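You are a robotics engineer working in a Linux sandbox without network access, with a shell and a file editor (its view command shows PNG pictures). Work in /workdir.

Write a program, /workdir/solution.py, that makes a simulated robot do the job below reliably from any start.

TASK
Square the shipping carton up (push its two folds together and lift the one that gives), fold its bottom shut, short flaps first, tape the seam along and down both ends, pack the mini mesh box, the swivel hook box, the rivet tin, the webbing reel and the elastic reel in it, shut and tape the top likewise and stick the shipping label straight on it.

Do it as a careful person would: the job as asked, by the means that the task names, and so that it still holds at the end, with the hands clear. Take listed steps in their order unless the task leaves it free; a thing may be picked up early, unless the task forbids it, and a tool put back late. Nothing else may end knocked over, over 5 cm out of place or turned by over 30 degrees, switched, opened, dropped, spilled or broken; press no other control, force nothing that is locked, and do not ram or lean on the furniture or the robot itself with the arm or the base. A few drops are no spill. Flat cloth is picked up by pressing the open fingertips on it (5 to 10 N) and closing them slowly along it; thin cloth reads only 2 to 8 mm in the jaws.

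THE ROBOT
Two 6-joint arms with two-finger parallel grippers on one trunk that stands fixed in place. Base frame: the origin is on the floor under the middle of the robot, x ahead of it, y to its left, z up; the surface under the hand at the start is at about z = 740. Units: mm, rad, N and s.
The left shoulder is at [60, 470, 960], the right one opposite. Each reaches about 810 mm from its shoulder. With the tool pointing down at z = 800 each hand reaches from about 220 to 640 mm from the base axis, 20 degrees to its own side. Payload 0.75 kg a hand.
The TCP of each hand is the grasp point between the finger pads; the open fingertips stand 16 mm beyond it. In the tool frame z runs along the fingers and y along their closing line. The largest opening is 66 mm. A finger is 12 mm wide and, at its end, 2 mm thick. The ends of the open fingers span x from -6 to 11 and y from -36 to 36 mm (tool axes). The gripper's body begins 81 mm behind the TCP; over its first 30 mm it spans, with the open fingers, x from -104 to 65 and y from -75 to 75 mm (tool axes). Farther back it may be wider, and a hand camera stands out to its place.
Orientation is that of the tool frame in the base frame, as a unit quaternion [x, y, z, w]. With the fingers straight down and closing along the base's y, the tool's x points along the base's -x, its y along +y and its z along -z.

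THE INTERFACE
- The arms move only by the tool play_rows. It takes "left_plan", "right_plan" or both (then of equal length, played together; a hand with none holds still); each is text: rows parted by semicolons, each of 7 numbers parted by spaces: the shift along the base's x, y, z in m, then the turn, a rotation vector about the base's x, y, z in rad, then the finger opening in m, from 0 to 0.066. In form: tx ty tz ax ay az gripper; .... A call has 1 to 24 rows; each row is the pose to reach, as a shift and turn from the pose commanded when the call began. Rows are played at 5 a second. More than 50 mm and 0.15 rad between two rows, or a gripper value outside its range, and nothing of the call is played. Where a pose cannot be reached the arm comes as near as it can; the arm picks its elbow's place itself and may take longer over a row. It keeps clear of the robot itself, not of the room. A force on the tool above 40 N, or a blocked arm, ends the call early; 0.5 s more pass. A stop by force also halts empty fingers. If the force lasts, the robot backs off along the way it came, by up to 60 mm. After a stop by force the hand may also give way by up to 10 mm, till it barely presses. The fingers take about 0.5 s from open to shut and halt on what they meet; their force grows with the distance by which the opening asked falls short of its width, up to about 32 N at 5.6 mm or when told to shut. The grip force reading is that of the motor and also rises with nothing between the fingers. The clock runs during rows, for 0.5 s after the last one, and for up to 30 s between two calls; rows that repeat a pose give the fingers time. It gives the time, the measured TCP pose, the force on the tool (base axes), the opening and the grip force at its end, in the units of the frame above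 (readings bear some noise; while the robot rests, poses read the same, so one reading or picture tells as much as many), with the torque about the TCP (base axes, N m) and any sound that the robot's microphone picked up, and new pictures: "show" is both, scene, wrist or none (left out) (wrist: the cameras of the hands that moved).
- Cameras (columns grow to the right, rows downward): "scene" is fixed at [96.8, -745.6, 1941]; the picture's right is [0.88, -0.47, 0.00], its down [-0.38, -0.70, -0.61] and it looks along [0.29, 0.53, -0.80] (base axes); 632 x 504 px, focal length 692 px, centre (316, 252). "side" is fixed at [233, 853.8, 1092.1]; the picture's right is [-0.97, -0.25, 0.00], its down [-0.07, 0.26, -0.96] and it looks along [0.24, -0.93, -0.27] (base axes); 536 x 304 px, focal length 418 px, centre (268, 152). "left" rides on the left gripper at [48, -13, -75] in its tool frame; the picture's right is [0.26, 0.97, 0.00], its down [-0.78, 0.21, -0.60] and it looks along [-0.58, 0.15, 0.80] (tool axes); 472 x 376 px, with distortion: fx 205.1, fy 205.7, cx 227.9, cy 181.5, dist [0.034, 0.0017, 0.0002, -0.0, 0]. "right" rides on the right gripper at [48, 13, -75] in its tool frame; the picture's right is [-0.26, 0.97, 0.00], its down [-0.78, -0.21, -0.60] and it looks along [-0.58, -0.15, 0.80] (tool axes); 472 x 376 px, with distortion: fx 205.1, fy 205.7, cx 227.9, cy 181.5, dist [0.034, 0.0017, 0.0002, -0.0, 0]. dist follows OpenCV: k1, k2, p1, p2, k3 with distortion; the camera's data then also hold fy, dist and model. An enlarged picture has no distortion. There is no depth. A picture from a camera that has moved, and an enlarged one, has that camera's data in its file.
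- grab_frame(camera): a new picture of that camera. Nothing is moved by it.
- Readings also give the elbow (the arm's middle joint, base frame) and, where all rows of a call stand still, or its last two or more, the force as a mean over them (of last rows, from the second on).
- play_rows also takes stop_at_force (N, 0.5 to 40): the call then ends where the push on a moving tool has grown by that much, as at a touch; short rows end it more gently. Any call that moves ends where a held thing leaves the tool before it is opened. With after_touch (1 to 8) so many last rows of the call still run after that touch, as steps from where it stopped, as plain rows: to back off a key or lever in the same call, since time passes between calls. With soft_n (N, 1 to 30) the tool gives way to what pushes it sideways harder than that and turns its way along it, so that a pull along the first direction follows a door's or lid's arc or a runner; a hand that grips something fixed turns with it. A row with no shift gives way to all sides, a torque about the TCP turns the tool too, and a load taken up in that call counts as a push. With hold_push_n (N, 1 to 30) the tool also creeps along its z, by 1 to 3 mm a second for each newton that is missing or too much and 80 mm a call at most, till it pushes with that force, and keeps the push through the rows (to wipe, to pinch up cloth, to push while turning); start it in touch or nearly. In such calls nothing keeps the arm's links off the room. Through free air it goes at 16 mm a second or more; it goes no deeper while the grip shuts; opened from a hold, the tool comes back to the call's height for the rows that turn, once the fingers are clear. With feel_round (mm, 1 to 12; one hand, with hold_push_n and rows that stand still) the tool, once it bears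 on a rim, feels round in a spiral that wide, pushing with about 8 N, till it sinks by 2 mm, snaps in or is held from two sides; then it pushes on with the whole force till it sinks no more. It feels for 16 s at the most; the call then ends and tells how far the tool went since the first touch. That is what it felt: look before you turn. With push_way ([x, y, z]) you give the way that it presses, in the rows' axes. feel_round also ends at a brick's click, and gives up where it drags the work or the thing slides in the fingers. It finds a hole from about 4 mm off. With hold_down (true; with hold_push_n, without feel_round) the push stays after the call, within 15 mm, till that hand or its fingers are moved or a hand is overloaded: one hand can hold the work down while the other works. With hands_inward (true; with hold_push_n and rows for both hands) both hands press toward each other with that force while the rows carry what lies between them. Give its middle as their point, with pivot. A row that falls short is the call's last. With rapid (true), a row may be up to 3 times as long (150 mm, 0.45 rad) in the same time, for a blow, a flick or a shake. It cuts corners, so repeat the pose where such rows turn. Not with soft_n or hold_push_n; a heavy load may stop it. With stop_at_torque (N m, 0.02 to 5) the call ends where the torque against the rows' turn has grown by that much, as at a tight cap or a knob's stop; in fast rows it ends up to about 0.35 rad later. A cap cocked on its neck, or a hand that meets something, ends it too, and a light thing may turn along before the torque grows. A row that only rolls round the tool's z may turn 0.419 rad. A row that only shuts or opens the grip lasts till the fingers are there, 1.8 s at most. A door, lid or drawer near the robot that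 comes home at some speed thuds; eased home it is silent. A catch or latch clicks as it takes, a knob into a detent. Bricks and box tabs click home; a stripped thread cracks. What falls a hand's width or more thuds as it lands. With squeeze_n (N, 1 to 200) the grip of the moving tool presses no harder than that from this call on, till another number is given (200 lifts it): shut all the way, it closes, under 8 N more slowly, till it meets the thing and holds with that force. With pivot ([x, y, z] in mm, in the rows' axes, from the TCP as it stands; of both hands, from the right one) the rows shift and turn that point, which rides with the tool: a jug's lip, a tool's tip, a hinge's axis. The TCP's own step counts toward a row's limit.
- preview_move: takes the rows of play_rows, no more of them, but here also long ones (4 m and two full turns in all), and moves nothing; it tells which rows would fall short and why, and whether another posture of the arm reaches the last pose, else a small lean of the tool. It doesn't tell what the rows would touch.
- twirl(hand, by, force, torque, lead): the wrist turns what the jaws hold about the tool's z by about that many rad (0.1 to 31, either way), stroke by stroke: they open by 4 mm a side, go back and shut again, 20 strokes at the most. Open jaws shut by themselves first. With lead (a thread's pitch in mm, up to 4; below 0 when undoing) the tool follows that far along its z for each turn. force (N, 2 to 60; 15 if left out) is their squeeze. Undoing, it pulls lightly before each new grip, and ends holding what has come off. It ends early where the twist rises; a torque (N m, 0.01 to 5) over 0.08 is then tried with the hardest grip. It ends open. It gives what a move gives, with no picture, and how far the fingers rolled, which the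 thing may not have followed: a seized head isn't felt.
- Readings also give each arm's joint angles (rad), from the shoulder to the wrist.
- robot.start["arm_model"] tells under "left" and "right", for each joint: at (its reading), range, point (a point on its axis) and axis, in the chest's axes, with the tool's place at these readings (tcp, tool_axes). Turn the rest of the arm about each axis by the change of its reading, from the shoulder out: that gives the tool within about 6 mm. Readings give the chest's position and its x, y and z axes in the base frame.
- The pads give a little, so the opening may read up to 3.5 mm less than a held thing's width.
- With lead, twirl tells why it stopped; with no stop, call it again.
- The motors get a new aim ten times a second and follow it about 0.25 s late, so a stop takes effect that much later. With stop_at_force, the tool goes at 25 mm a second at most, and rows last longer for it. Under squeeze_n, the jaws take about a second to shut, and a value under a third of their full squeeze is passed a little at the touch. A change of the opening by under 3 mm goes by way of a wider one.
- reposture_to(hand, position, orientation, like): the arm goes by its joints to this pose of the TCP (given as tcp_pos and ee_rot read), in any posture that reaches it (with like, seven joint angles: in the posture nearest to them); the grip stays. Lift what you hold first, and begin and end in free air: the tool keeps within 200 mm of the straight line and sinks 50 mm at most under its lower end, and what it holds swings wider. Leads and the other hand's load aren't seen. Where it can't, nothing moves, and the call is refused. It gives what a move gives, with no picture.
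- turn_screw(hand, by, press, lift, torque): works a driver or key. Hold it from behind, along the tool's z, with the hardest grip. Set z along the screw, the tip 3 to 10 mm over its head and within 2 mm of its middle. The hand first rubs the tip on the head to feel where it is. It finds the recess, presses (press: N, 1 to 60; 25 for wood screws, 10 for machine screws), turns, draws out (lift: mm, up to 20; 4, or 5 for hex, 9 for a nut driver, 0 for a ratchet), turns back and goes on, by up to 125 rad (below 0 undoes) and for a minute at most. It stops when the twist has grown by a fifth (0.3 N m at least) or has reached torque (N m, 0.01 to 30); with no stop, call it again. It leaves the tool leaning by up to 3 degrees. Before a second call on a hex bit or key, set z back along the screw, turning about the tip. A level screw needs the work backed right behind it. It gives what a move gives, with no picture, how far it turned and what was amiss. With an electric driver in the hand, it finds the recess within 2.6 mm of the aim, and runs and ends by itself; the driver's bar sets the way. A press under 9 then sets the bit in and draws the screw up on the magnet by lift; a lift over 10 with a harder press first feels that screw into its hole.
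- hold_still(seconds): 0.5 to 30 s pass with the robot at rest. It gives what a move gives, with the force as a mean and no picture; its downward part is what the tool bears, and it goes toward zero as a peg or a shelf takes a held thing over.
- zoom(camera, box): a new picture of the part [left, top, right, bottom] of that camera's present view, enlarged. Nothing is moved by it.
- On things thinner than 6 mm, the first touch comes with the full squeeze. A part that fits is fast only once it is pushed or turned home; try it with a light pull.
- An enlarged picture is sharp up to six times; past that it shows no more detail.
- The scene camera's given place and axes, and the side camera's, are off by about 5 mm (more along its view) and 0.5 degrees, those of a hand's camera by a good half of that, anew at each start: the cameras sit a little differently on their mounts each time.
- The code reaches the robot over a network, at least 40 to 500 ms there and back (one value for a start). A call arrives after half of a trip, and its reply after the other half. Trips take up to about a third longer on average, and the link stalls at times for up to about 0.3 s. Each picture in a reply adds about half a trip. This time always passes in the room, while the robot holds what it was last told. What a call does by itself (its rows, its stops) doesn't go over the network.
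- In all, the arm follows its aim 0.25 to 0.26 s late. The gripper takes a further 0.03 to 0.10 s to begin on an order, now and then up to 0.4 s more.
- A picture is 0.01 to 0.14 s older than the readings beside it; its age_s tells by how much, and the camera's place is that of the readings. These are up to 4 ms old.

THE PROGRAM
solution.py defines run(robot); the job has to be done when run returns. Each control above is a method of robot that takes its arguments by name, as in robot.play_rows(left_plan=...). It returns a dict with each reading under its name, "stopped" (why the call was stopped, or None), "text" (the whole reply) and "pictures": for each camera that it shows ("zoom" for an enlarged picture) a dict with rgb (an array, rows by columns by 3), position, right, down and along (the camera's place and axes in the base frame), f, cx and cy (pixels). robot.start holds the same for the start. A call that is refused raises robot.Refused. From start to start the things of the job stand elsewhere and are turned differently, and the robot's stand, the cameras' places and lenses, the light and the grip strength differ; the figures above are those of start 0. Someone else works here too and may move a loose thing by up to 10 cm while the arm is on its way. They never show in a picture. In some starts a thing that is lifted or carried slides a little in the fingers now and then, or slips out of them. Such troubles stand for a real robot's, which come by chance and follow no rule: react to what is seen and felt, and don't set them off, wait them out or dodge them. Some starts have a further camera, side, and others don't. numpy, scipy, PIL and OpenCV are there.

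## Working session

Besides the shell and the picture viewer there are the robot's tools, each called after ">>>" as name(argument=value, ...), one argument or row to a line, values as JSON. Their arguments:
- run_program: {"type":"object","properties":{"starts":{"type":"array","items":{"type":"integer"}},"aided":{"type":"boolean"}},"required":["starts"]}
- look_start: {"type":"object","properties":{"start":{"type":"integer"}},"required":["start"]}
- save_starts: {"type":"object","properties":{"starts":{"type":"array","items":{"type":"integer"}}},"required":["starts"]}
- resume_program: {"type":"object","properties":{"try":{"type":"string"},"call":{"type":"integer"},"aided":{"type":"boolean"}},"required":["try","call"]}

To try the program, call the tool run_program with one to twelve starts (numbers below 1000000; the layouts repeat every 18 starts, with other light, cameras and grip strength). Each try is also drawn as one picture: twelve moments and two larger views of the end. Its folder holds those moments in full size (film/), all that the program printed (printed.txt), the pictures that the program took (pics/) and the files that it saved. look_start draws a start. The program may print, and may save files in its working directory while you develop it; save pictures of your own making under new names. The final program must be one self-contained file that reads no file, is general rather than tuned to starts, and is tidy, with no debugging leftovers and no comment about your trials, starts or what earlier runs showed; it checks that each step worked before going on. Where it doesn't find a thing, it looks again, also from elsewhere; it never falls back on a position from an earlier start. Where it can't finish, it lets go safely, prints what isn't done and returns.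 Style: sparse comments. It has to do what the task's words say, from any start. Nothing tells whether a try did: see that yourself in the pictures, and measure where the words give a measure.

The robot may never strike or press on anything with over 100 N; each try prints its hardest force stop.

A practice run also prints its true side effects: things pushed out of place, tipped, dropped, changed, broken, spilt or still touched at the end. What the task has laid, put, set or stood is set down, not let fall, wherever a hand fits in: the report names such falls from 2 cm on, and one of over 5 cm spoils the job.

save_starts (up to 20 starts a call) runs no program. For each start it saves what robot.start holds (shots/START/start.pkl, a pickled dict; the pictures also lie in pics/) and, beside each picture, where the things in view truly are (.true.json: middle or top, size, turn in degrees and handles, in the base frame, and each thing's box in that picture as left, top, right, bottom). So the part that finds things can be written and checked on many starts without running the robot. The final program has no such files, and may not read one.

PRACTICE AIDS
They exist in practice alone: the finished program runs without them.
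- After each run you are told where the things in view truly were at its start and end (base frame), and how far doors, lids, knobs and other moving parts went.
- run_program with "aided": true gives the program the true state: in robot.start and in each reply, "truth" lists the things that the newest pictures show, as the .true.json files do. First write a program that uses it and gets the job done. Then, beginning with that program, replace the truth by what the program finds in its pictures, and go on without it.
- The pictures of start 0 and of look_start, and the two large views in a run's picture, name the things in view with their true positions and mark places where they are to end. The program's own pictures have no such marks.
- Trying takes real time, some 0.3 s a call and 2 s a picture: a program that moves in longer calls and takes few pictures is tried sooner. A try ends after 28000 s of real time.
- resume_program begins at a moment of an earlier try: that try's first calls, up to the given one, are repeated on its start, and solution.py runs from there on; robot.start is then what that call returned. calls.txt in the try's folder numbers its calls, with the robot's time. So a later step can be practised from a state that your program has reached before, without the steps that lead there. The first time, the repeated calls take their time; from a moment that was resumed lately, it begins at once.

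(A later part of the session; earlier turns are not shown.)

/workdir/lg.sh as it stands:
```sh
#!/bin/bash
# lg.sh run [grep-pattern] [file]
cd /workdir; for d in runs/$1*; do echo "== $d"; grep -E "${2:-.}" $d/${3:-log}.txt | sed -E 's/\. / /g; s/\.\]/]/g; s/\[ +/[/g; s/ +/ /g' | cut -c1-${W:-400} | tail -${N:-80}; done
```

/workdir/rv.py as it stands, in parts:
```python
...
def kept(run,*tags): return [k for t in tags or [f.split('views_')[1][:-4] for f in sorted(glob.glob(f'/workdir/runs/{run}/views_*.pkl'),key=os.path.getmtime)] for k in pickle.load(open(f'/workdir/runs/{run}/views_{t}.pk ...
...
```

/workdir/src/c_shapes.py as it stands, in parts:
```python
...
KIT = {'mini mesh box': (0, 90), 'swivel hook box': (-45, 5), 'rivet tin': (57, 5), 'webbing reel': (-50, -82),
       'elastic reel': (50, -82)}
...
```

```bash
cd /workdir && N=70 W=200 ./lg.sh 100_start127 "." ; cat src/h_pack.py
```

```text
== runs/100_start127
 drag_carton:1261 find flat carton left+right 0.96 at[394 119] err[1.9 -6.4 0 ] -0.2
 approach:1056 find flat carton left+right 0.90 at[394 119] err[1.7 -6.3 0 ] -0.2
 drag_carton:1261 find flat carton left+right 0.95 at[392 122] err[1.6 -6.4 0 ] -0.2
MARK 2 t 153.8 real 118 cpu 14 C[392 122 742] y-89 t0 W=2 
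!! approach:1056 find flat carton left+right 0.91 at[392 122] err[1.9 -11.1 0 ] -0.1
SPOIL right 1
 seek:1025 find tube right 0.91 at[392 -8] err[-1.6 -2.8 0 ] -0.7 v[94] true[93]
MARK 3 t 212.2 real 169 cpu 15 C[392 -8 742] y-90 t0 W=93 
 see_carton:1382 find carton left+right 0.97 at[356 -12] err[-0.6 -3.1 0 ] -0.5 v[-0 1 -1 -0 0 1] true[0 0 0 0 0 0]
MARK 4 t 262.4 real 213 cpu 17 C[314 -88 876] y-29 t90 W=90 
 see_carton:1382 find carton left+right 0.95 at[359 -5] err[0.4 -4.4 0 ] -0.6 v[2 87 0 86 -2 2] true[2 88 -1 85 -1 0]
MARK 5 t 335.3 real 271 cpu 18 C[314 -79 876] y-29 t90 W=88 LBF=88 RBF=85 
 see_carton:1382 find carton left+right 0.91 at[363 -11] err[0.7 -3.8 0 ] -0.3 v[1 85 23 86 17 1] true[0 88 22 85 16 0]
 see_carton:1382 find carton left+right 0.93 at[363 -11] err[0.8 -4.1 0 ] -0.3 v[1 86 23 86 17 1] true[0 88 22 85 16 0]
MARK 6 t 390.5 real 325 cpu 21 BBF=16 C[318 -85 876] y-31 t90 W=90 FBF=22 LBF=88 RBF=85 
 see_carton:1382 find carton right 0.96 at[362 -9] err[1.2 -4.5 0 ] -0.4 v[1 86 85 86 90 4] true[1 90 90 90 89 0]
 approach:1056 find gun right 0.96 at[589 -331] err[2.8 -0.3 0 ] 0.4
 see_gun:1829 find held gun left 0.86 roller[207 -9 33] err[4 0 -2] rot[4 0 0] H[-200 33 1] a37
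OFF 466.2 [7] False
OFF 467.7 [8] False
OFF 471.2 [8] False
 span True 0.53
!! see_gun:1829 find held gun left 0.86 roller[111 -0 21] err[-1 -4 -8] rot[-1 -0 -1] H[-210 33 1] a37
!! see_gun:1829 find held gun left 0.94 roller[61 -6 16] err[5 -5 -2] rot[-0 -0 0] H[-203 32 0] a37
 likeliest hub up 1.05 [480 -298] 8
 seek_gun:1703 find hub up right 0.93
 GUN 558.3 gun c[446 -309 769] h[356 -339 769] tilt 0 yaw 8.0 z[740.0, 798.0]
!! see_carton:1382 find carton left+right 0.79 at[363 -6] err[-0.8 -4.4 0 ] -0.4 v[1 86 90 86 74 2] true[1 90 90 90 90 0]
 tape near 999 far 999 top 999999975321 999999864211 235667778881 000000006556 [1.0, 1.0, 1.0]
MARK 7 t 580.8 real 599 cpu 27 C[318 -80 876] y-30 t90 W=89 
 see_carton:1382 find carton left+right 0.86 at[344 -1] err[0.9 -3.8 0 ] -0.1 v[-1 -1 1 1 1 88] true[-1 0 1 -0 0 90]
MARK 8 t 627.1 real 651 cpu 28 C[296 -73 792] y145 t90 W=89 
 see_carton:1382 find carton left+right 0.83 at[343 1] err[-0 -4.8 0 ] -0.4 v[-2 0 -41 1 -44 89] true[-1 0 -42 -0 -43 90]
MARK 9 t 689.0 real 735 cpu 30 BTF=-43 C[295 -71 792] y145 t90 W=89 FTF=-42 
!! approach:1056 find swivel hook box left 0.89 at[484 471] err[4.8 -7.1 0.3] 0.1
 see_packed:2050 find carton left 0.76 at[342 2] err[-0.3 -3.7 0 ] 0.5 v[-1 0 -45 1 -44 88] true[-1 0 -42 -0 -43 90]
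 see_packed:2051 find swivel hook box left 0.67 at[267 39] err[0.6 -2 1.4] -0.3
!! approach:1056 find rivet tin left 0.89 at[505 372] err[4.7 -7.4 -0.4] -0.0
 see_packed:2050 find carton left 0.77 at[345 -1] err[0.3 -2.7 0 ] 0.7 v[-1 0 -45 1 -44 89] true[-1 0 -42 -0 -43 90]
 see_packed:2051 find rivet tin left 0.67 at[404 -52] err[-2.5 -2.2 0.8] -0.0
!! approach:1056 find mini mesh box left 0.91 at[576 445] err[4.9 -8.2 -0 ] 0.1
 see_packed:2050 find carton left 0.74 at[345 -1] err[0.7 -1.7 0 ] -0.2 v[-1 0 -44 1 -44 87] true[-1 0 -42 -0 -43 90]
 see_packed:2051 find mini mesh box left 0.92 at[347 -3] err[-0 -2.9 -0 ] 0.2
!! approach:1056 find webbing reel left 0.89 at[397 458] err[6.7 -6.6 0.5] -0.0
 see_packed:2050 find carton left 0.78 at[345 -1] err[0.1 -3.4 0 ] 0.4 v[-1 0 -46 1 -44 86] true[-1 0 -42 -0 -43 90]
 see_packed:2051 find webbing reel left 0.89 at[328 -22] err[-0.9 -3.3 1.2] -0.0
!! approach:1056 find elastic reel left 0.89 at[418 360] err[4.9 -6 0.3] -0.0
 see_packed:2050 find carton left 0.77 at[345 -1] err[1.1 -2.4 0 ] -0.4 v[-1 0 -44 2 -44 86] true[-1 0 -42 -0 -43 90]
!! see_packed:2051 find elastic reel left FAIL 0.44 at[307 98] err[56.1 -76.6 28 ] -0.0
 see_packed:2050 find carton left 0.82 at[345 -1] err[-0.6 -6.3 0 ] -0.3 v[-1 0 -47 1 -44 83] true[-1 0 -42 -0 -43 90]
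!! see_packed:2051 find elastic reel left 0.89 at[307 98] err[23.5 -117.1 28.6] -0.0
 see_carton:1382 find carton left+right 0.78 at[345 -1] err[0.4 -4.9 0 ] -0.2 v[-1 0 -42 2 -44 88] true[-1 0 -42 -0 -43 90]
MARK 10 t 888.4 real 1041 cpu 36 BTF=-43 C[297 -73 792] y145 t90 W=89 FTF=-42 
 see_carton:1382 find carton left+right 0.87 at[346 -0] err[0.3 -3.9 0 ] 0.2 v[-1 81 -42 87 -43 90] true[-1 80 -42 86 -42 90]
MARK 11 t 961.7 real 1143 cpu 37 BTF=-42 C[296 -72 792] y144 t90 W=89 FTF=-42 LTF=86 RTF=80 
STOP 981.2 stopped in row 17 (right hand): the force on the tool passed its limit at 42 N (the readings are fro (array([451., 62., 926]), [0.89, 0.44, 1.54, -0.4, 0.63, 0.61]) (array([336., -70., 910]
 see_carton:1382 find carton left+right 0.89 at[344 7] err[1.3 -2.9 0 ] 0.0 v[1 81 4 87 6 91] true[0 80 4 86 5 90]
 see_carton:1382 find carton left+right 0.92 at[344 7] err[1.3 -3.1 0 ] 0.0 v[1 81 4 87 6 92] true[0 80 4 86 5 90]
MARK 12 t 1009.6 real 1209 cpu 39 BTF=5 C[292 -63 792] y144 t90 W=90 FTF=4 LTF=86 RTF=80 
STOP 1028.9 stopped in row 15 (right hand): the force on the tool passed its limit at 40 N (the readings are fro (array([365., -52., 903]), [0.74, 0.37, 1.82, 1.04, 0.62, 2.02])
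STOP 1035.3 stopped in row 15 (left hand): the force on the tool passed its limit at 40 N (the readings are from (array([380., 57., 908]), [1.02, 0.36, 1.73, -0.56, 0.59, 0.86])
!! see_carton:1382 find carton right 0.62 at[388 21] err[-23.8 -9.2 0 ] 0.0 v[1 81 89 87 93 92] true[0 84 5 86 26 90]
 approach:1056 find gun right 0.96 at[593 -339] err[1.8 0.5 0 ] 0.8
!! see_gun:1829 find held gun left 0.84 roller[185 -16 32] err[6 -8 -1] rot[-1 -2 1] H[-198 33 1] a37
 span False 0.09
 span False 0.08
 span False 0.09
 span False 0.08
lib.py", line 1629, in seal / lib.py", line 1885, in stroke / lib.Failed: the tape does not take on the end wall / 
STOP 1140.8 stopped in row 3 (right hand): the force on the tool passed its limit at 40 N (the readings are from (array([572., -67., 1020]), [0.51, 0.66, 0.94, 0.69, 0.95, -0.85])

    # ------------------------------------------------------------ packing

    def pack(self):
        T = self.place('kit')
        del self.obstacles['kit']
        self.expect('tray', T, LOOSE)
        self.mind('tray')
        for name, p in KIT.items():
            self.expect(name, T @ pose([*p, 4]), LOOSE)
            self.mind(name)
        self.park('right')
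        for name in PACKING:
            self.transfer(name)
            self.stow(name)
        self.see_carton(near=-40, far=-40, left=0, right=0)

    def transfer(self, name):
        """Takes the thing into the carton; where it slips out on the way, picks it up again."""
        for _ in range(4):
            try:
                self.pick(name)
                return self.put(name)
            except Slipped:
                T = self.tcp('left')
                inside = clearance([T[:3, 3]], (self.place('carton'), [120, 85, 300])) < 0
                self.expect(name, flat(*T[:2, 3], heading(T), PACKING[name][6] if inside else 743), LOOSE)
                self.move(left=up(T, max(940 - T[2, 3], 0)), gl=66, squeeze_n=200)
                if inside:
                    return self.see_packed(name, 90, 90)
                self.seek(name, 'left', turn=90 * ('box' in name), spread=loose_item(name))
        raise Failed('the %s keeps slipping out of the hand' % name)

    def pick(self, name):
        width, height, depth, tilt = PACKING[name][:4]
        others = [box for n, box in self.obstacles.items() if n in KIT and n != name]
        fingers = np.vstack(open_fingers(66))

        def paths(T):
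            p = apply(T, [0, 0, height - depth])
            home = np.arctan2(*(shoulder('left') - p)[1::-1])
            turns = heading(T) + np.linspace(0, 2 * np.pi, 2 if 'box' in name else 16, endpoint=False)
            G = max([within_reach(p, turn, tilt) for turn in turns if np.cos(turn - home) > -.01],
                    key=lambda G: min([8] + [clearance(apply(G, fingers), box) for box in others]) + G[:2, 0] @ unit(shoulder('left') - p)[:2])
            return dict(left=[within_reach(p + 110 * Z, heading(G), tilt), G, within_reach(p + 190 * Z, heading(G), tilt)])

        def bias(places, expected=self.place(name)[:2, 3]):
            taken = sum(norm(places - T[:2, 3], axis=1) < 35 for T, half in others)
            return .1 * (norm(places - expected, axis=1) < 15) - taken

        for _ in range(4):
            _, G, high = self.approach(name, paths, turn=90 * ('box' in name), bias=bias, spread=loose_item(name))['left']
            self.move(left=back(G, 45))
            self.settle(left=back(G, 45))
            self.move(left=G, step=15)
            self.settle(left=G)
            self.move(gl=0, hold=4, squeeze_n=20, press=SIDE)
            if -10 < self.width('left') - width < 3:
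                del self.obstacles[name]
                self.watch('left', name)
                self.picked = G
                self.carry('left', shape=apply(inv(G), self.shape(name).edges[:, 0] - height * Z))
                self.move(left=[back(G, 50), high])
                return
            self.move(gl=66, hold=3)
            self.move(left=back(G, 70))
        raise Failed('the %s cannot be gripped' % name)

    def reaching_in(self, u, v, z, tilt):
        K = self.place('carton')
        return within_reach(apply(K, [u, v, z - K[2, 3]]), heading(K) + np.pi / 2, tilt)

    def expect_packed(self, name, u, v):
        K = self.place('carton')
        self.expect(name, K @ flat(u, v, np.pi / 2, PACKING[name][6] - K[2, 3]), LOOSE)

    def put(self, name):
        width, height, depth, tilt, u, v, floor = PACKING[name]
        low = floor + height - depth
        way = [self.reaching_in(x, v, z, tilt) for x, z in ((-5, 970), (-5, 935), (u / 2, 860), (u, low + 14))]
        self.swing('left', way[0], way[1:])
        self.move(left=way[1:], step=18)
        self.settle(left=way[-1])
        self.set_down(min(66, width + 12))
        self.move(left=back(self.goal['left'], depth + 14), step=12)
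        self.expect_packed(name, u, v)

    def set_down(self, opening):
        self.move(fl=-2 * Z, hold=7, hold_push_n=2, push_way=[0, 0, -1])
        self.move(gl=opening, fl=0, hold=3, squeeze_n=200)
        self.carry('left')

    def stow(self, name):
        """Pushes the low things on to the carton's ends, and sees that the thing lies in its place."""
        width, height, depth, tilt, end, _, floor = PACKING[name]
        for _ in range(3):
            u, v = apply(inv(self.place('carton')), self.place(name)[:3, 3])[:2]
            side, v = np.sign(end), np.clip(v, -31, 31)
            if end:
                behind = np.clip(u - side * (width / 2 + 16), -36, 36)
                if self.tcp('left')[2, 3] > 900:
                    self.move(left=self.reaching_in(0, v, 860, tilt), gl=0)
                self.move(left=self.reaching_in(behind, v, floor + height + 14, tilt), gl=0, hold=2)
                self.move(left=[self.reaching_in(x, v, floor + 10, tilt) for x in (behind, 20 * side)], step=10)
                self.move(gl=66, hold=3)
                self.move(left=self.reaching_in(10 * side, v, floor + 50, tilt), step=15)
                self.expect_packed(name, 83 * side, v)
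            if self.tcp('left')[2, 3] < 900:
                self.move(left=[self.reaching_in(x, v, z, tilt) for x, z in ((0, 860), (-5, 960))])
            self.see_packed(name, 25, 20)
            if not end or side * apply(inv(self.place('carton')), self.place(name)[:3, 3])[0] > 62:
                return
        raise Failed('the %s does not go to its place in the carton' % name)

    def see_packed(self, name, span, turn):
        for v, tilt, wider in ((15, 3, 0), (31, 0, 15), (-10, 8, 50), (15, 3, 70)):
            self.move(left=self.reaching_in(-5, v, 960, tilt), gl=66, hold=1)
            views = [self.view('left')]
            self.find('carton', views, 25, 4, least=.62)
            if self.find(name, views, span + wider, turn * ('box' in name), loose_item(name)):
                del self.obstacles[name]
                return
        raise Failed('the %s is not to be seen in the carton' % name)

    def return_tray(self):
        if apart(self.place('tray'), self.home['tray'])[0] < 15:
            return
        rim = oblong(220, 270, 6).mean(1)
        goal = next(T for T in (shift(self.home['tray'], y * Y) for y in range(0, 200, 5))
                    if clearance(apply(T, rim), self.obstacles['carton']) > 4)
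        for _ in range(3):
            self.slide('tray', goal)
            if close(self.place('tray'), goal, 15, .2):
                return
        raise Failed('the tray is not back in its place')

    # ------------------------------------------------------------ labelling

    def label(self):
        K = self.place('carton')
        S, hang = K @ pose([-10, -42, 4], Rz(np.pi)), pose(R=Ry(rad(49)))

        def laying(angle, grasp, z=0):
            return S @ pose([57 - 106 * np.cos(rad(angle)), 0, 106 * np.sin(rad(angle)) + z]) @ grasp

        def way(grasp):
            return [laying(49, grasp, 40), laying(49, grasp), laying(4, grasp)]

        def pressing(x, z):
            return S @ touch([x, 0, z], Z, lean(30, 180), -Y)

        for _ in range(3):
            grasp = self.take_label(way)
            self.carry('right', shape=apply(inv(grasp) @ hang, lattice([0, -38, 0], [100, 38, 0])))
            self.swing('right', way(grasp)[0], way(grasp)[1:])
            seat = self.see_label(self.tcp('right') @ inv(grasp) @ hang)
            if seat is not None:
                break
            self.carry('right')
        else:
            raise Failed('the label cannot be taken')
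        grasp = hang @ inv(seat) @ inv(hang) @ grasp
        self.settle(right=laying(49, grasp, 15))
        self.move(right=[laying(angle, grasp) for angle in (49, 35, 20, 10, 4)], step=8)
        self.swing('left', pressing(20, 70), [pressing(20, 0)])
        self.move(left=pressing(20, 10), gl=44)
        self.move(fl=-6 * Z, hold=8, hold_push_n=5, push_way=[0, 0, -1], hold_down=True)
        self.move(right=laying(4, grasp, 4), gr=10, hold=3)
        free = shift(laying(4, grasp, 6), -30 * S[:3, 0])
        self.move(right=free, step=6)
        self.carry('right')
        self.move(right=[shift(free, 45 * Z - 60 * K[:3, 1]), shift(free, [-95, -200, 95])])
        for x in (-45, -15, 48):
            self.move(left=up(self.tcp('left'), 18), fl=0)
            self.move(left=[pressing(x, 22), pressing(x, 7)])
            self.move(fl=-6 * Z, hold=6, hold_push_n=5, push_way=[0, 0, -1])
        self.move(left=up(self.tcp('left'), 90), fl=0)
        self.obstacles['feeder'] = self.obstacles['label']
        self.expect('label', S, LOOSE)
        self.seek('label', 'right', span=40)
        if not close(S, self.place('label'), 30, rad(8)):
            raise Failed('the label is not straight')

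    def take_label(self, later):
        """Pinches the label's free end; gives how the hand holds it."""
        def path(skew):
            L = self.place('label')
            T = L @ pose([-41, 0, -3]) @ pinch(skew)
            return [up(back(T, 60), 80), back(T, 40), T] + [shift(T, x * L[:3, 0] + z * Z) for x, z in ((-5, 20), (10, 55), (20, 130))]

        def worth(skew):
            room = min(clearance(apply(T, PALM), self.obstacles['gun']) for T in path(skew))
            return min(comfort('right', path(skew)), comfort('right', later(pinch(skew))), .2) + min(room - 6, 0) / 50 - abs(skew) / 1000

        self.seek('label', 'right', [(10, 50, 260, 0), *LOOKS])
        skew = max(range(-45, 46, 5), key=worth)
        way = path(skew)
        self.swing('right', way[0], way[1:])
        self.move(right=way[1], gr=30)
        self.settle(right=way[1])
        self.move(right=way[2], step=10)
        self.settle(right=way[2])
        self.move(gr=0, hold=5, press=SIDE)
        self.move(right=way[3:], step=8)
        return pinch(skew)

    def see_label(self, L):
        """How the label in the hand is shifted and turned from the pose L; None where the hand is empty."""
        for how in ((-50, 50, 260, 0), (-80, 45, 280, 0)):
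            view = self.look('left', apply(L, 43 * X), *how)
            self.expect('held label', L, [0] * 6)
            if self.find('held label', [view], 0, spread=[5, 5, 3, 3, 3, 5], least=.55):
                D = inv(L) @ self.place('held label')
                return flat(*D[:2, 3], heading(D), 0)

    # ------------------------------------------------------------ ending

    def leave(self, h):
        """Sets down what the hand holds and takes it out of the way."""
        self.rest()
        name = self.holding.get(h, [None])[0]
        if name == 'tape gun':
            self.lay_gun(self.place('carton'))
        elif name in KIT:
            self.move(left=up(self.goal[h], max(970 - self.goal[h][2, 3], 0)))
            self.swing(h, up(self.picked, 110), [self.picked])
            self.move(left=up(self.picked, 12), step=18)
            self.set_down(66)
        self.go(h, grip=66, hold=2, squeeze_n=200)
        self.go(h, up(back(self.goal[h], 30), 50 * (self.goal[h][2, 3] < 1000)), step=20)
        self.park(h)
```

```bash
cd /workdir && N=36 W=220 ./lg.sh 100_start127 "pick|put|set_down|stow|see_packed" trace; ls runs/100_start127 runs/100_start127/pics | head -40; sed -n 1,40p src/f_carton.py; cat src/e_find.py
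```

```text
== runs/100_start127
786.5 pick:1987 l p[580 436 757] e[-1 -0 -1] r1 F[-6 0 1] g66 | 
788.8 pick:1988 l p[580 436 757] e[-0 -1 -0] r0 F[-4 0 3] g50 | 
790.7 pick:1994 l p[584 438 946] e[3 1 -2] r1 F[3 -0 -3] g50 | in[13 -4 10] t0 
798.6 put:2013 l p[344 2 775] e[-1 6 3] r0 F[0 -2 2] g50 | in[6 -3 8] t1 
799.7 put:2014 l p[347 -3 770] e[1 1 -2] r0 F[-5 6 0] g50 | in[5 -2 9] t1 
800.7 put:2014 l p[346 -5 772] e[1 -2 0] r0 F[1 -0 -4] g50 | in[6 -3 8] t1 
803.2 set_down:2020 l p[348 -8 773] e[0 0 0] r0 F[3 -3 -1] g50 | in[7 -3 9] t2 
805.0 set_down:2021 l p[348 -9 772] e[0 0 0] r0 F[3 -4 1] g64 | 
806.2 put:2016 l p[347 -6 799] e[-2 -1 -9] r1 F[1 -1 -4] g64 | 
807.9 stow:2040 l p[344 -3 963] e[3 -3 3] r0 F[1 -1 -3] g64 | 
808.9 see_packed:2048 l p[352 13 959] e[2 1 -1] r0 F[6 -11 1] g64 | 
817.3 pick:1984 l p[397 454 801] e[-0 1 2] r0 F[1 -0 2] g64 | 
818.1 pick:1985 l p[397 452 798] e[-1 -1 -1] r0 F[-3 -0 2] g64 | 
819.4 pick:1986 l p[404 452 754] e[-0 0 -1] r0 F[-3 0 2] g64 | 
821.5 pick:1988 l p[406 452 754] e[2 -0 0] r1 F[-0 0 3] g51 | 
823.4 pick:1994 l p[405 452 943] e[2 0 -1] r0 F[1 1 -4] g51 | in[10 5 10] t0 
830.8 put:2013 l p[328 -23 804] e[-0 4 -0] r0 F[-0 -1 2] g51 | in[5 -2 7] t1 
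831.8 put:2014 l p[327 -25 801] e[-1 3 -3] r0 F[-6 8 0] g51 | in[6 -3 8] t0 
832.9 put:2014 l p[328 -27 803] e[0 0 -1] r0 F[-4 6 -0] g51 | in[5 -3 6] t0 
835.4 set_down:2020 l p[328 -27 791] e[0 0 0] r0 F[-2 4 1] g51 | in[6 -3 7] t0 
837.1 set_down:2021 l p[328 -27 788] e[0 0 0] r0 F[-2 3 1] g66 | 
838.4 put:2016 l p[332 -26 826] e[1 -2 4] r1 F[0 -1 -3] g66 | 
840.0 stow:2040 l p[326 -28 962] e[2 -3 2] r0 F[4 -7 -1] g66 | 
841.2 see_packed:2048 l p[353 14 959] e[2 2 -1] r0 F[6 -9 -0] g66 | 
851.2 pick:1984 l p[422 354 812] e[-1 0 1] r0 F[0 -1 2] g66 | 
852.7 pick:1986 l p[424 355 766] e[1 1 0] r0 F[1 -1 3] g66 | 
855.2 pick:1988 l p[423 355 764] e[-1 0 -2] r0 F[3 -1 6] g47 | 
857.1 pick:1994 l p[426 352 955] e[3 -2 -1] r1 F[1 -0 -4] g47 | in[8 5 15] t0 
866.7 put:2013 l p[359 25 816] e[-4 3 -0] r0 F[1 -1 2] g47 | in[5 -4 13] t0 
867.8 put:2014 l p[364 22 816] e[1 1 0] r0 F[-6 8 1] g47 | in[5 -4 13] t1 
870.3 set_down:2020 l p[365 22 804] e[0 0 0] r0 F[-1 1 2] g47 | in[5 -3 13] t0 
871.9 set_down:2021 l p[365 22 803] e[0 0 0] r0 F[-0 0 0] g64 | 
873.2 put:2016 l p[365 21 838] e[1 -1 1] r0 F[2 -3 -4] g64 | 
874.7 stow:2040 l p[362 23 963] e[3 -1 3] r0 F[1 -1 -3] g64 | 
875.7 see_packed:2048 l p[347 8 960] e[-3 -3 -0] r0 F[6 -11 2] g64 | 
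877.4 see_packed:2048 l p[364 28 959] e[4 3 -1] r0 F[-5 8 -3] g64 | 
runs/100_start127:
calls.txt
film
film.png
log.txt
mark_1.pkl
mark_10.pkl
mark_11.pkl
mark_12.pkl
mark_2.pkl
mark_3.pkl
mark_4.pkl
mark_5.pkl
mark_6.pkl
mark_7.pkl
mark_8.pkl
mark_9.pkl
pics
plays.pkl
printed.txt
solution.py
trace.txt
views_1.pkl
views_10.pkl
views_11.pkl
views_12.pkl
views_2.pkl
views_3.pkl
views_4.pkl
views_5.pkl
views_6.pkl
views_7.pkl
views_8.pkl
views_9.pkl
views_x.pkl

runs/100_start127/pics:
000_left.json
000_left.png
000_right.json


# ---------------------------------------------------------------- the job

BOTTOM_UP, UPRIGHT = flat(362, -20, rad(-30), 924), flat(362, 0, rad(-33), 841)
# width, height, depth of the grip, tilt of the hand, and the place in the carton: along, across, floor
PACKING = {'swivel hook box': (48, 26, 18, 8, -26, -10, 748), 'rivet tin': (52, 24, 17, 8, 26, -10, 748),
           'mini mesh box': (52, 36, 22, 4, 0, 0, 744), 'webbing reel': (56, 30, 20, 8, 0, -31, 780),
           'elastic reel': (52, 42, 20, 0, 0, 31, 780)}
FLAPS = ('left', 'near', 'right', 'far')


def together(rows):
    """Turns a list of moves into one move along all of them."""
    return {key: [row[key] for row in rows] for key in rows[0]}


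def corner(h, tilt, u, z):
    """The hand leaning outward, with the inner corner of its fingertips at u, z."""
    R = frame(lean(tilt, 90 - 90 * SIDE[h]), SIDE[h] * Y)
    return tips([u, 0, z] + 5 * R[:, 0], R)


def poke(K, h, x, z, y):
    """The shut hand at its short flap, x inward of the crease, leaning clear of the long flaps."""
    return K @ tips([-SIDE[h] * (122 - x), y, z], Rx(rad(20)) @ frame(lean(8, 90 - 90 * SIDE[h]), -X))


def on_wall(h, M, gap, shear, tilt, azimuth, turn):
    """The hand on its long wall at M; the left one turns the carton about the right one's fingertips."""
    closing = np.cross(Y, lean(48, azimuth)) if h == 'left' else Rz(rad(azimuth)) @ Y
    R = Ry(-rad(turn) * (h == 'left')) @ frame(lean(tilt, azimuth), closing)
    return M @ touch(SIDE[h] * (Rz(-shear) @ Y * 87 + (2 + gap) * Y), SIDE[h] * Y, R[:, 2], R[:, 1])


def on_flap(K, h, angle, r, u, opening=0):
    """The hand outside its long flap, r from the crease; open fingers straddle the flap."""
    normal = Rx(SIDE[h] * rad(angle)) @ Y * SIDE[h]
    p = [u, SIDE[h] * (87 - r * np.sin(rad(angle))) - opening / 2, 4 + r * np.cos(rad(angle))] + 2 * normal
    return K @ (touch(p, normal, lean(33, 0), Y) if h == 'left' else touch(p, normal, lean(42, 127), X))


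# ---------------------------------------------------------------- finding things

LOOSE = [30, 30, 0, 0, 0, 10]
LOOKS = [(0, 70, 400, 0), (-55, 55, 350, 30), (55, 55, 350, -30), (0, 50, 450, 0)]


class Finder(Eyes):
    """Chooses where to look from, and keeps the things found as obstacles."""

    def look(self, h, target, *how):
        T = self.viewpoint(h, target, *how)
        self.swing(h, T)
        self.go(h, T, 66, hold=1)
        return self.view(h)

    def park(self, h):
        self.swing(h, pose([350, 340 * SIDE[h], 1010], frame(-Z, Y)))

    def middle(self, name):
        return self.shape(name).edges.mean((0, 1))

    def mind(self, name):
        T = self.place(name)
        P = apply(inv(T), self.shape(name).edges.reshape(-1, 3))
        low, high = np.r_[P.min(0)[:2], TABLE - T[2, 3]], P.max(0)
        self.obstacles[name] = T @ pose((low + high) / 2), (high - low) / 2 + (23 if name == 'label' else 3)

    def find(self, name, views, span=130, turn=45, spread=LOOSE, least=.5, bias=lambda places: 0, sweeps=()):
        """Takes the thing's place anew from these views, within span (mm) and turn (degrees) of the last."""
        T, extra = self.place(name), self.belief[name][6:]
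        spread = [*spread, *[8] * len(extra)]
        self.expect(name, T, spread, extra)
        v = self.search(name, views, span, turn, bias) if span else self.belief[name]
        for index, values in SWEEPS.get(name, sweeps):
            v = self.scan(name, views, v, index, values)
        self.expect(name, self.place(name, v), spread, v[6:])
        if self.attempt([name], views, least):
            if span:
                self.mind(name)
            return True
        self.expect(name, T, spread, extra)
        return False

    def seek(self, name, h, looks=LOOKS, **options):
        """Finds the thing, looking from one place after another."""
        for how in looks:
            if self.find(name, [self.look(h, self.middle(name), *how)], **options):
                return
        raise Failed('the %s is not to be seen' % name)

    def discover(self, name, h, guess, span, turn, closeups):
        """Finds a thing for the first time, and trusts it once other views agree."""
        for how in [(-10 * SIDE[h], 70, 440, 0), *LOOKS[1:]]:
            self.expect(name, guess, LOOSE)
            if self.find(name, [self.look(h, guess[:3, 3], *how)], span, turn):
                agreed = [self.locate(name, [self.look(hand, self.middle(name), *near)], 40, 8) for hand, near in closeups]
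                if 2 * sum(map(bool, agreed)) >= len(agreed):
                    return self.mind(name)
        raise Failed('the %s is not to be seen' % name)

    def likeliest(self, names, views, p, span):
        """Which of these things fits best on the table within span of p, and how well; each is left where it fits best."""
        worth = {}
        for name in names:
            self.expect(name, flat(*p[:2], 0), LOOSE)
            self.expect(name, self.place(name, self.search(name, views, span, 180)), LOOSE)
            worth[name] = self.rate(name, views, self.belief[name], np.zeros((1, 3)), 4)[0] / len(views)
        return max(worth.items(), key=lambda item: item[1])

    def approach(self, name, paths, **options):
        """Brings the open hands to the first poses of paths(the thing's pose), and makes sure that it is still there."""
        narrow = {}
        for _ in range(4):
            before, ways = self.place(name), paths(self.place(name))
            for h, way in ways.items():
                self.swing(h, way[0], way[1:])
            self.move(**{h: way[0] for h, way in ways.items()}, **{'g' + h[0]: 66 for h in ways}, hold=1)
            found = self.find(name, [self.view(h) for h in ways], **{**options, **narrow})
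            if (found or narrow) and close(before, self.place(name), 15, .15):
                return paths(self.place(name))
            if not found or name not in KIT:
                self.seek(name, next(iter(ways)), **options)
            narrow = dict(span=12, turn=5) if close(before, self.place(name), 15, .15) else {}
        raise Failed('the %s does not stay in its place' % name)

    def feel(self, poses, depth=6):
        """Lowers the hands onto what lies at these poses; gives how much higher it is."""
        self.move(**{h: up(T, 12) for h, T in poses.items()}, step=15)
        self.settle(**{h: up(T, 12) for h, T in poses.items()})
        self.move(**{h: up(T, -depth) for h, T in poses.items()}, step=6, press=poses)
        return {h: (self.tcp(h) - T)[2, 3] for h, T in poses.items()}
```

```bash
cd /workdir && cat runs/100_start127/printed.txt | tail -30; cat rv.py; cat lk.py
```

```text
"""replay of saved finds: ks=kept('084_start13','x'); b,views=again(ks[i])"""
from vt import *
import copy
def kept(run,*tags): return [k for t in tags or [f.split('views_')[1][:-4] for f in sorted(glob.glob(f'/workdir/runs/{run}/views_*.pkl'),key=os.path.getmtime)] for k in pickle.load(open(f'/workdir/runs/{run}/views_{t}.pkl','rb'))]
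def again(k,cls=None):
    b=object.__new__(cls or Job);b.belief=copy.deepcopy(k['belief']);b.base=dict(k['base']);b.mount=k['mount'];b.obstacles={};vs=[]
    for c,p,l in k['views']: b.last=l;vs.append(b.view(c,p))
    return b,vs
def at_truth(b,k):
    T,e=k['true'];b.expect(k['name'],T,[0]*(6+len(e)),np.nan_to_num(e))
from rv import *
import sys
for run in sys.argv[1:]:
    for k in [k for k in kept(run,*[t for t in ('7','x') if os.path.exists(f'runs/{run}/views_{t}.pkl')]) if k['name']=='lie'][:int(os.environ.get('N',6))]:
        b,vs=again(k);lie,w=b.likeliest(LIES,vs,k['p'],k['span']);ok=b.find(lie,vs,6,3,least=.65);print(run,len(vs),lie,'%.2f'%w,b.place(lie)[:2,3].round(),round(deg(heading(b.place(lie)))),ok)
```

View /workdir/runs/100_start127/film.png

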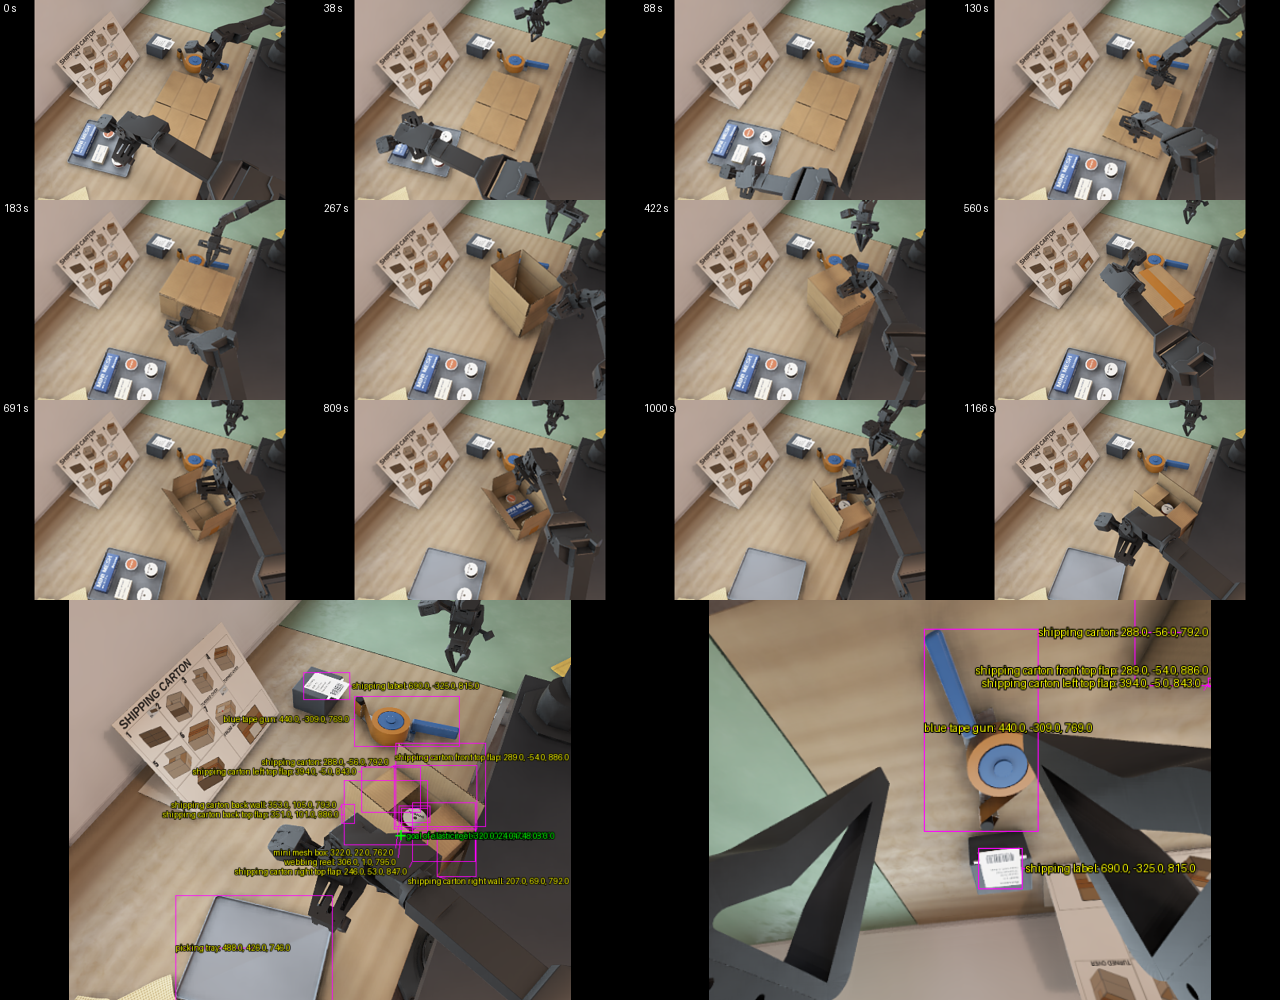

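```bash
cd /workdir && cat > t9.py <<'E'
from rv import *
ks=kept('100_start127','10')
ims=[]
for k in ks:
    if 'see_packed' in k['at'] and k['name']!='carton':
        print(k['name'],k['at'],{n:(np.round(t['centre']),t.get('tilt')) for n,t in k['T'].items() if n in KIT})
        ims.append(k['views'][0][1]['rgb'])
cv2.imwrite('m.png',np.vstack([np.hstack(ims[:3]),np.hstack(ims[3:6])])[...,::-1])
E
python3 t9.py; grep -n "KIT\b" src/c_shapes.py | head; sed -n 1,159p src/c_shapes.py
```

```text
swivel hook box see_packed:2051 {'mini mesh box': (array([576., 445., 762.]), 0), 'swivel hook box': (array([267.,  39., 760.]), 0), 'rivet tin': (array([505., 372., 756.]), 0), 'webbing reel': (array([397., 458., 759.]), 0), 'elastic reel': (array([418., 360., 765.]), 0)}
rivet tin see_packed:2051 {'mini mesh box': (array([576., 445., 762.]), 0), 'swivel hook box': (array([269.,  37., 760.]), 0), 'rivet tin': (array([404., -52., 759.]), 0), 'webbing reel': (array([397., 458., 759.]), 0), 'elastic reel': (array([418., 360., 765.]), 0)}
mini mesh box see_packed:2051 {'mini mesh box': (array([347.,  -3., 762.]), 0), 'swivel hook box': (array([269.,  37., 760.]), 0), 'rivet tin': (array([404., -52., 759.]), 0), 'webbing reel': (array([397., 458., 759.]), 0), 'elastic reel': (array([418., 360., 765.]), 0)}
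webbing reel see_packed:2051 {'mini mesh box': (array([347.,  -3., 762.]), 0), 'swivel hook box': (array([269.,  37., 760.]), 0), 'rivet tin': (array([404., -52., 759.]), 0), 'webbing reel': (array([328., -22., 794.]), 0), 'elastic reel': (array([418., 360., 765.]), 0)}
elastic reel see_packed:2051 {'mini mesh box': (array([347.,  -3., 762.]), 0), 'swivel hook box': (array([269.,  37., 760.]), 0), 'rivet tin': (array([404., -52., 759.]), 0), 'webbing reel': (array([328., -21., 794.]), 0), 'elastic reel': (array([307.,  98., 773.]), 90)}
elastic reel see_packed:2051 {'mini mesh box': (array([347.,  -3., 762.]), 0), 'swivel hook box': (array([269.,  37., 760.]), 0), 'rivet tin': (array([404., -52., 759.]), 0), 'webbing reel': (array([328., -21., 794.]), 0), 'elastic reel': (array([307.,  98., 773.]), 90)}
137:KIT = {'mini mesh box': (0, 90), 'swivel hook box': (-45, 5), 'rivet tin': (57, 5), 'webbing reel': (-50, -82),
153:SHAPES['kit'] = steady(merged([SHAPES['tray']()] + [SHAPES[n]().moved(pose([*p, 4])) for n, p in KIT.items()]))


# ---------------------------------------------------------------- what the things look like

COLOURS = dict(white=((.1, 9), (-.1, .12), (-.1, .15)), blue=((-9, 9), (-9, -.1), (-9, -.2)),
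               orange=((-9, 9), (.25, 9), (.05, 9)), dark=((-9, -.5), (-.2, .15), (-.2, .15)),
               grey=((-1, .2), (-.15, .06), (-.15, .06)), card=((-.5, .5), (.18, .35), (.23, .4)),
               steel=((-1, 9), (-.15, .1), (-.15, .12)))
FAINT = 99


def cut(a, b, n):
    p = a + np.arange(n + 1)[:, None] / n * (b - a)
    return np.stack([p[:-1], p[1:]], 1)


def line(*points, gap=15):
    """The way through these points, cut into short edges."""
    return np.vstack([cut(a, b, 1 + int(norm(b - a) / gap)) for a, b in itertools.pairwise(np.array(points, float))])


def oblong(length, width, z, gap=15, trim=2):
    x, y = length / 2, width / 2
    return np.vstack([line([trim - x, s * y, z], [x - trim, s * y, z], gap=gap) for s in (1, -1)] +
                     [line([s * x, trim - y, z], [s * x, y - trim, z], gap=gap) for s in (1, -1)])


def circle(r, z, x=0, y=0, n=16, arc=(0, 360)):
    a = rad(np.linspace(*arc, n + 1))
    return line(*np.c_[x + r * 1.013 * np.cos(a), y + r * 1.013 * np.sin(a), z + 0 * a], gap=99)


class Shape:
    """Edges, panels that hide them, spots of a known colour, and how far the edges may be off (mm)."""

    def __init__(self, edges, spots={}, panels=(), slack=.6):
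        self.edges, self.panels = np.vstack(edges), panels
        self.slack = np.concatenate([s + np.zeros(len(e)) for e, s in zip(edges, slack if isinstance(slack, list) else
                                                                          itertools.repeat(slack))])
        self.spots = {colour: np.reshape(P, (-1, 3)) for colour, P in spots.items()}

    def moved(self, T):
        return Shape([apply(T, self.edges)], {colour: apply(T, P) for colour, P in self.spots.items()},
                     [(apply(T, p), T[:3, :3] @ a, T[:3, :3] @ b) for p, a, b in self.panels], self.slack)


def steady(shape):
    return lambda: shape


def merged(shapes):
    spots = {}
    for shape in shapes:
        for colour, P in shape.spots.items():
            spots.setdefault(colour, []).extend(P)
    return Shape([shape.edges for shape in shapes], spots, slack=[shape.slack for shape in shapes])


def carton(shear, left, near, right, far, below):
    """The carton on end, from the middle between its upper short creases. The flaps' angles count inward."""
    side = np.array([np.sin(shear), np.cos(shear), 0])
    corners = [a * 120 * X + b * 85 * side for a, b in ((-1, 1), (-1, -1), (1, -1), (1, 1), (-1, 1))]
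    edges, slack, panels = [], [], []
    for i, upper in enumerate((left, near, right, far)):
        along = unit(corners[i + 1] - corners[i])
        out, half = np.cross(along, Z), 46 + 4 * (i % 2)
        a, b = corners[i] + 2 * out - 46 * Z, corners[i + 1] + 2 * out - 46 * Z
        panels.append((a - half * Z, b - a, 2 * half * Z))
        edges.append(cut(a + out - 3 * along - 44 * Z, a + out - 3 * along + 44 * Z, 4))
        slack.append(2)
        for s, angle in ((1, upper), (-1, below)):
            p, q = a + s * half * Z + 2 * along, b + s * half * Z - 2 * along
            flap = 85 * (s * np.cos(angle) * Z - np.sin(angle) * out)
            panels.append((p, q - p, flap))
            edges += [cut(p + flap, q + flap, 8), cut(p, p + flap, 3), cut(q, q + flap, 3), cut(p, q, 8)]
            covered = s > 0 and i % 2 == 0 and min(near, far) > 1.2
            slack += [FAINT if covered else 2] * 3 + [2 if abs(angle) > .4 else FAINT]
    return Shape(edges, panels=panels, slack=slack)


def tube(angle):
    """The carton lying on a long wall, from that wall's middle."""
    return carton(np.pi / 2 - angle, 0, 0, 0, 0, 0).moved(
        pose([85 * np.cos(angle), -46, 4 + 85 * np.sin(angle)], Rx(np.pi / 2)))


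def flat_carton(angle=0):
    """The carton as it comes, or sprung open a little."""
    def risen(P):
        return P + np.clip((P[..., :1] + 120) / 170, 0, 1) * 170 * (Ry(-angle) @ X - X)

    edges = [line([-121, -128, 7], [-121, 128, 7], gap=25), line([291, -130, 12], [291, 130, 12], gap=25)]
    for s in (1, -1):
        edges += [line([-115, s * 132, 8], [42, s * 132, 14], gap=25), line([55, s * 136, 14], [285, s * 136, 14], gap=25)]
        edges += [line([u, s * 52, 14], [u, s * 128, 14], gap=20) for u in (46, 50.5)]
    return Shape([risen(e) for e in edges], dict(card=risen(lattice([-105, -120, 12], [275, 120, 12], 100)[::2])), slack=1.5)


def gun_front():
    """The tape gun as it shows from ahead, from the place where it is held."""
    edges = [line([x, y, -z], [x, y, z], gap=6) for x, y, z in ((12.3, -2, 21), (-152, 29, 21), (-170, 36, 12))]
    for z in (24.5, -24.5):
        edges += [circle(53.8, z, -106.8, 58.5, 9, (200, 350)), line([-11, -6, z], [-40, 48, z]), line([-11, -9, z], [9, -9, z])]
    middle = np.vstack([circle(53.8, 0, -106.8, 58.5, 4, (222, 330))[:, 0], [[-20, 11, 0], [2, -12, 0], [7, -10, 0]]])
    return Shape(edges, dict(orange=np.vstack([middle + 17 * Z, middle - 17 * Z]), blue=[[-176, 24, 8], [-176, 24, -8]]),
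                 slack=[1, 3, 3, .6, .6, .6, 1.5, 1.5, 1.5]).moved(inv(HANDLE))


def gun_from(top):
    """The tape gun with this side on top, from its roller."""
    def roll(r, z, n, arc=(0, 360)):
        return circle(r, z, -106.8, 58.5, n, arc)

    if top[2]:
        z = top[2]
        edges = [line([-285, y, 16 * z], [-175, y, 16 * z], gap=25) for y in (24, 43)]
        blue = [[-107, 82, 25 * z]] + [[x, 33, 17 * z] for x in (-200, -240, -280)]
        if z > 0:
            return Shape([roll(53.8, 25, 20), roll(37, 25, 16), circle(12.3, 25, n=8), *edges], slack=[.6, .6, 1, 3, 3],
                         spots=dict(blue=blue + [[-107, 35, 25]], orange=roll(46, 25, 8)[:, 0], dark=[0, 0, 25]))
        plate = [(x, y, -29) for x, y in ((12, 2), (-67, 73), (-174, 73), (-174, 18), (-65, 8), (5, -10))]
        return Shape([line(*plate), roll(53.8, -25, 8, (25, 155)), roll(37, -25, 4, (35, 145)), *edges], slack=[2, 2, 2, 3, 3],
                     spots=dict(blue=blue, orange=roll(46, -25, 4, (35, 170))[:, 0], steel=[[-150, 45, -29], [-60, 35, -29]]))
    middle, y = deg(np.arctan2(top[1], top[0])), 33.5 + 11 * np.sign(top[1])
    edges = [e for z in (1, -1) for e in (roll(53.8, 25 * z, 8, (middle - 70, middle + 70)),
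                                          line([-290, y, 15 * z], [-180, y, 15 * z], gap=20))]
    return Shape(edges + [line([12, 0, -22], [12, 0, 22])], slack=2, spots=dict(
        blue=[[x, y, 0] for x in (-195, -225, -255, -285)], orange=roll(53.8, 0, 5, (middle - 50, middle + 75))[:, 0]))


HANDLE = pose([-205, 35, 0])
# the gun's pose in each way that it can lie, from the point on the table under its roll
LIES = {name: pose(height * Z, R) @ pose([106.8, -58.5, 0]) for name, height, R in (
    ('hub up', 29, np.eye(3)), ('plate up', 29, Rx(np.pi)),
    ('roll down', 54, Ry(rad(-20.7)) @ Rx(-np.pi / 2)), ('nose down', 54, Ry(rad(48.6)) @ Rx(-np.pi / 2)),
    ('roll up', 57.6, Ry(rad(-6.7)) @ Rx(np.pi / 2)))}
KIT = {'mini mesh box': (0, 90), 'swivel hook box': (-45, 5), 'rivet tin': (57, 5), 'webbing reel': (-50, -82),
       'elastic reel': (50, -82)}
SHAPES = {
    'flat carton': flat_carton, 'tube': tube, 'carton': carton, 'held gun': steady(gun_front()),
    'mini mesh box': steady(Shape([oblong(150, 52, 36)], dict(blue=oblong(140, 44, 36, 40).mean(1)))),
    'swivel hook box': steady(Shape([oblong(75, 48, 26)], dict(white=oblong(63, 38, 26, 25).mean(1)))),
    'rivet tin': steady(Shape([circle(26, 24)], dict(orange=circle(16, 24, n=6)[:, 0]))),
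    'webbing reel': steady(Shape([circle(28, 30)], dict(white=circle(21, 30, n=8)[:, 0]))),
    'elastic reel': steady(Shape([circle(26, 42)], dict(white=circle(19, 42, n=8)[:, 0]))),
    'tray': steady(Shape([oblong(220, 270, 12, 30, 15)], dict(grey=oblong(200, 250, 4, 80).mean(1)), slack=2)),
    'fingers': steady(Shape([line(*np.multiply(ends, [1, s, 1]), gap=6) for s in (1, -1) for ends in (
        ([-.4, 33.2, 16], [7.4, 33.2, 16]), ([-2, 33.3, 14], [-11.3, 35.6, -16]), ([8.9, 36.4, 14], [15.5, 47.3, -16]))], slack=.1)),
    'label': steady(Shape([oblong(114, 76, 0)], dict(white=oblong(106, 68, 0, 30).mean(1)), slack=1)),
    'gun': steady(gun_from(Z)),
    **{lie: steady(gun_from(G[2, :3].round(3)).moved(G)) for lie, G in LIES.items()},
}
SHAPES['kit'] = steady(merged([SHAPES['tray']()] + [SHAPES[n]().moved(pose([*p, 4])) for n, p in KIT.items()]))
SHAPES['held label'] = steady(SHAPES['label']().moved(pose(43 * X)))
SWEEPS = {'held label': [(5, rad(np.arange(-30, 31, 1.5))), (1, np.arange(-16, 17, 1.5)), (0, np.arange(-16, 17, 1.5)),
                         (5, rad(np.arange(-30, 31)))],
          'tube': [(6, rad(np.arange(30, 130, 2)))],
          'held gun': [(4, rad(np.arange(-20, 20, .5))), (0, np.arange(-20, 23, 2)), (2, np.arange(-8, 9)),
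                       (4, rad(np.arange(-20, 20, .5)))]}
```

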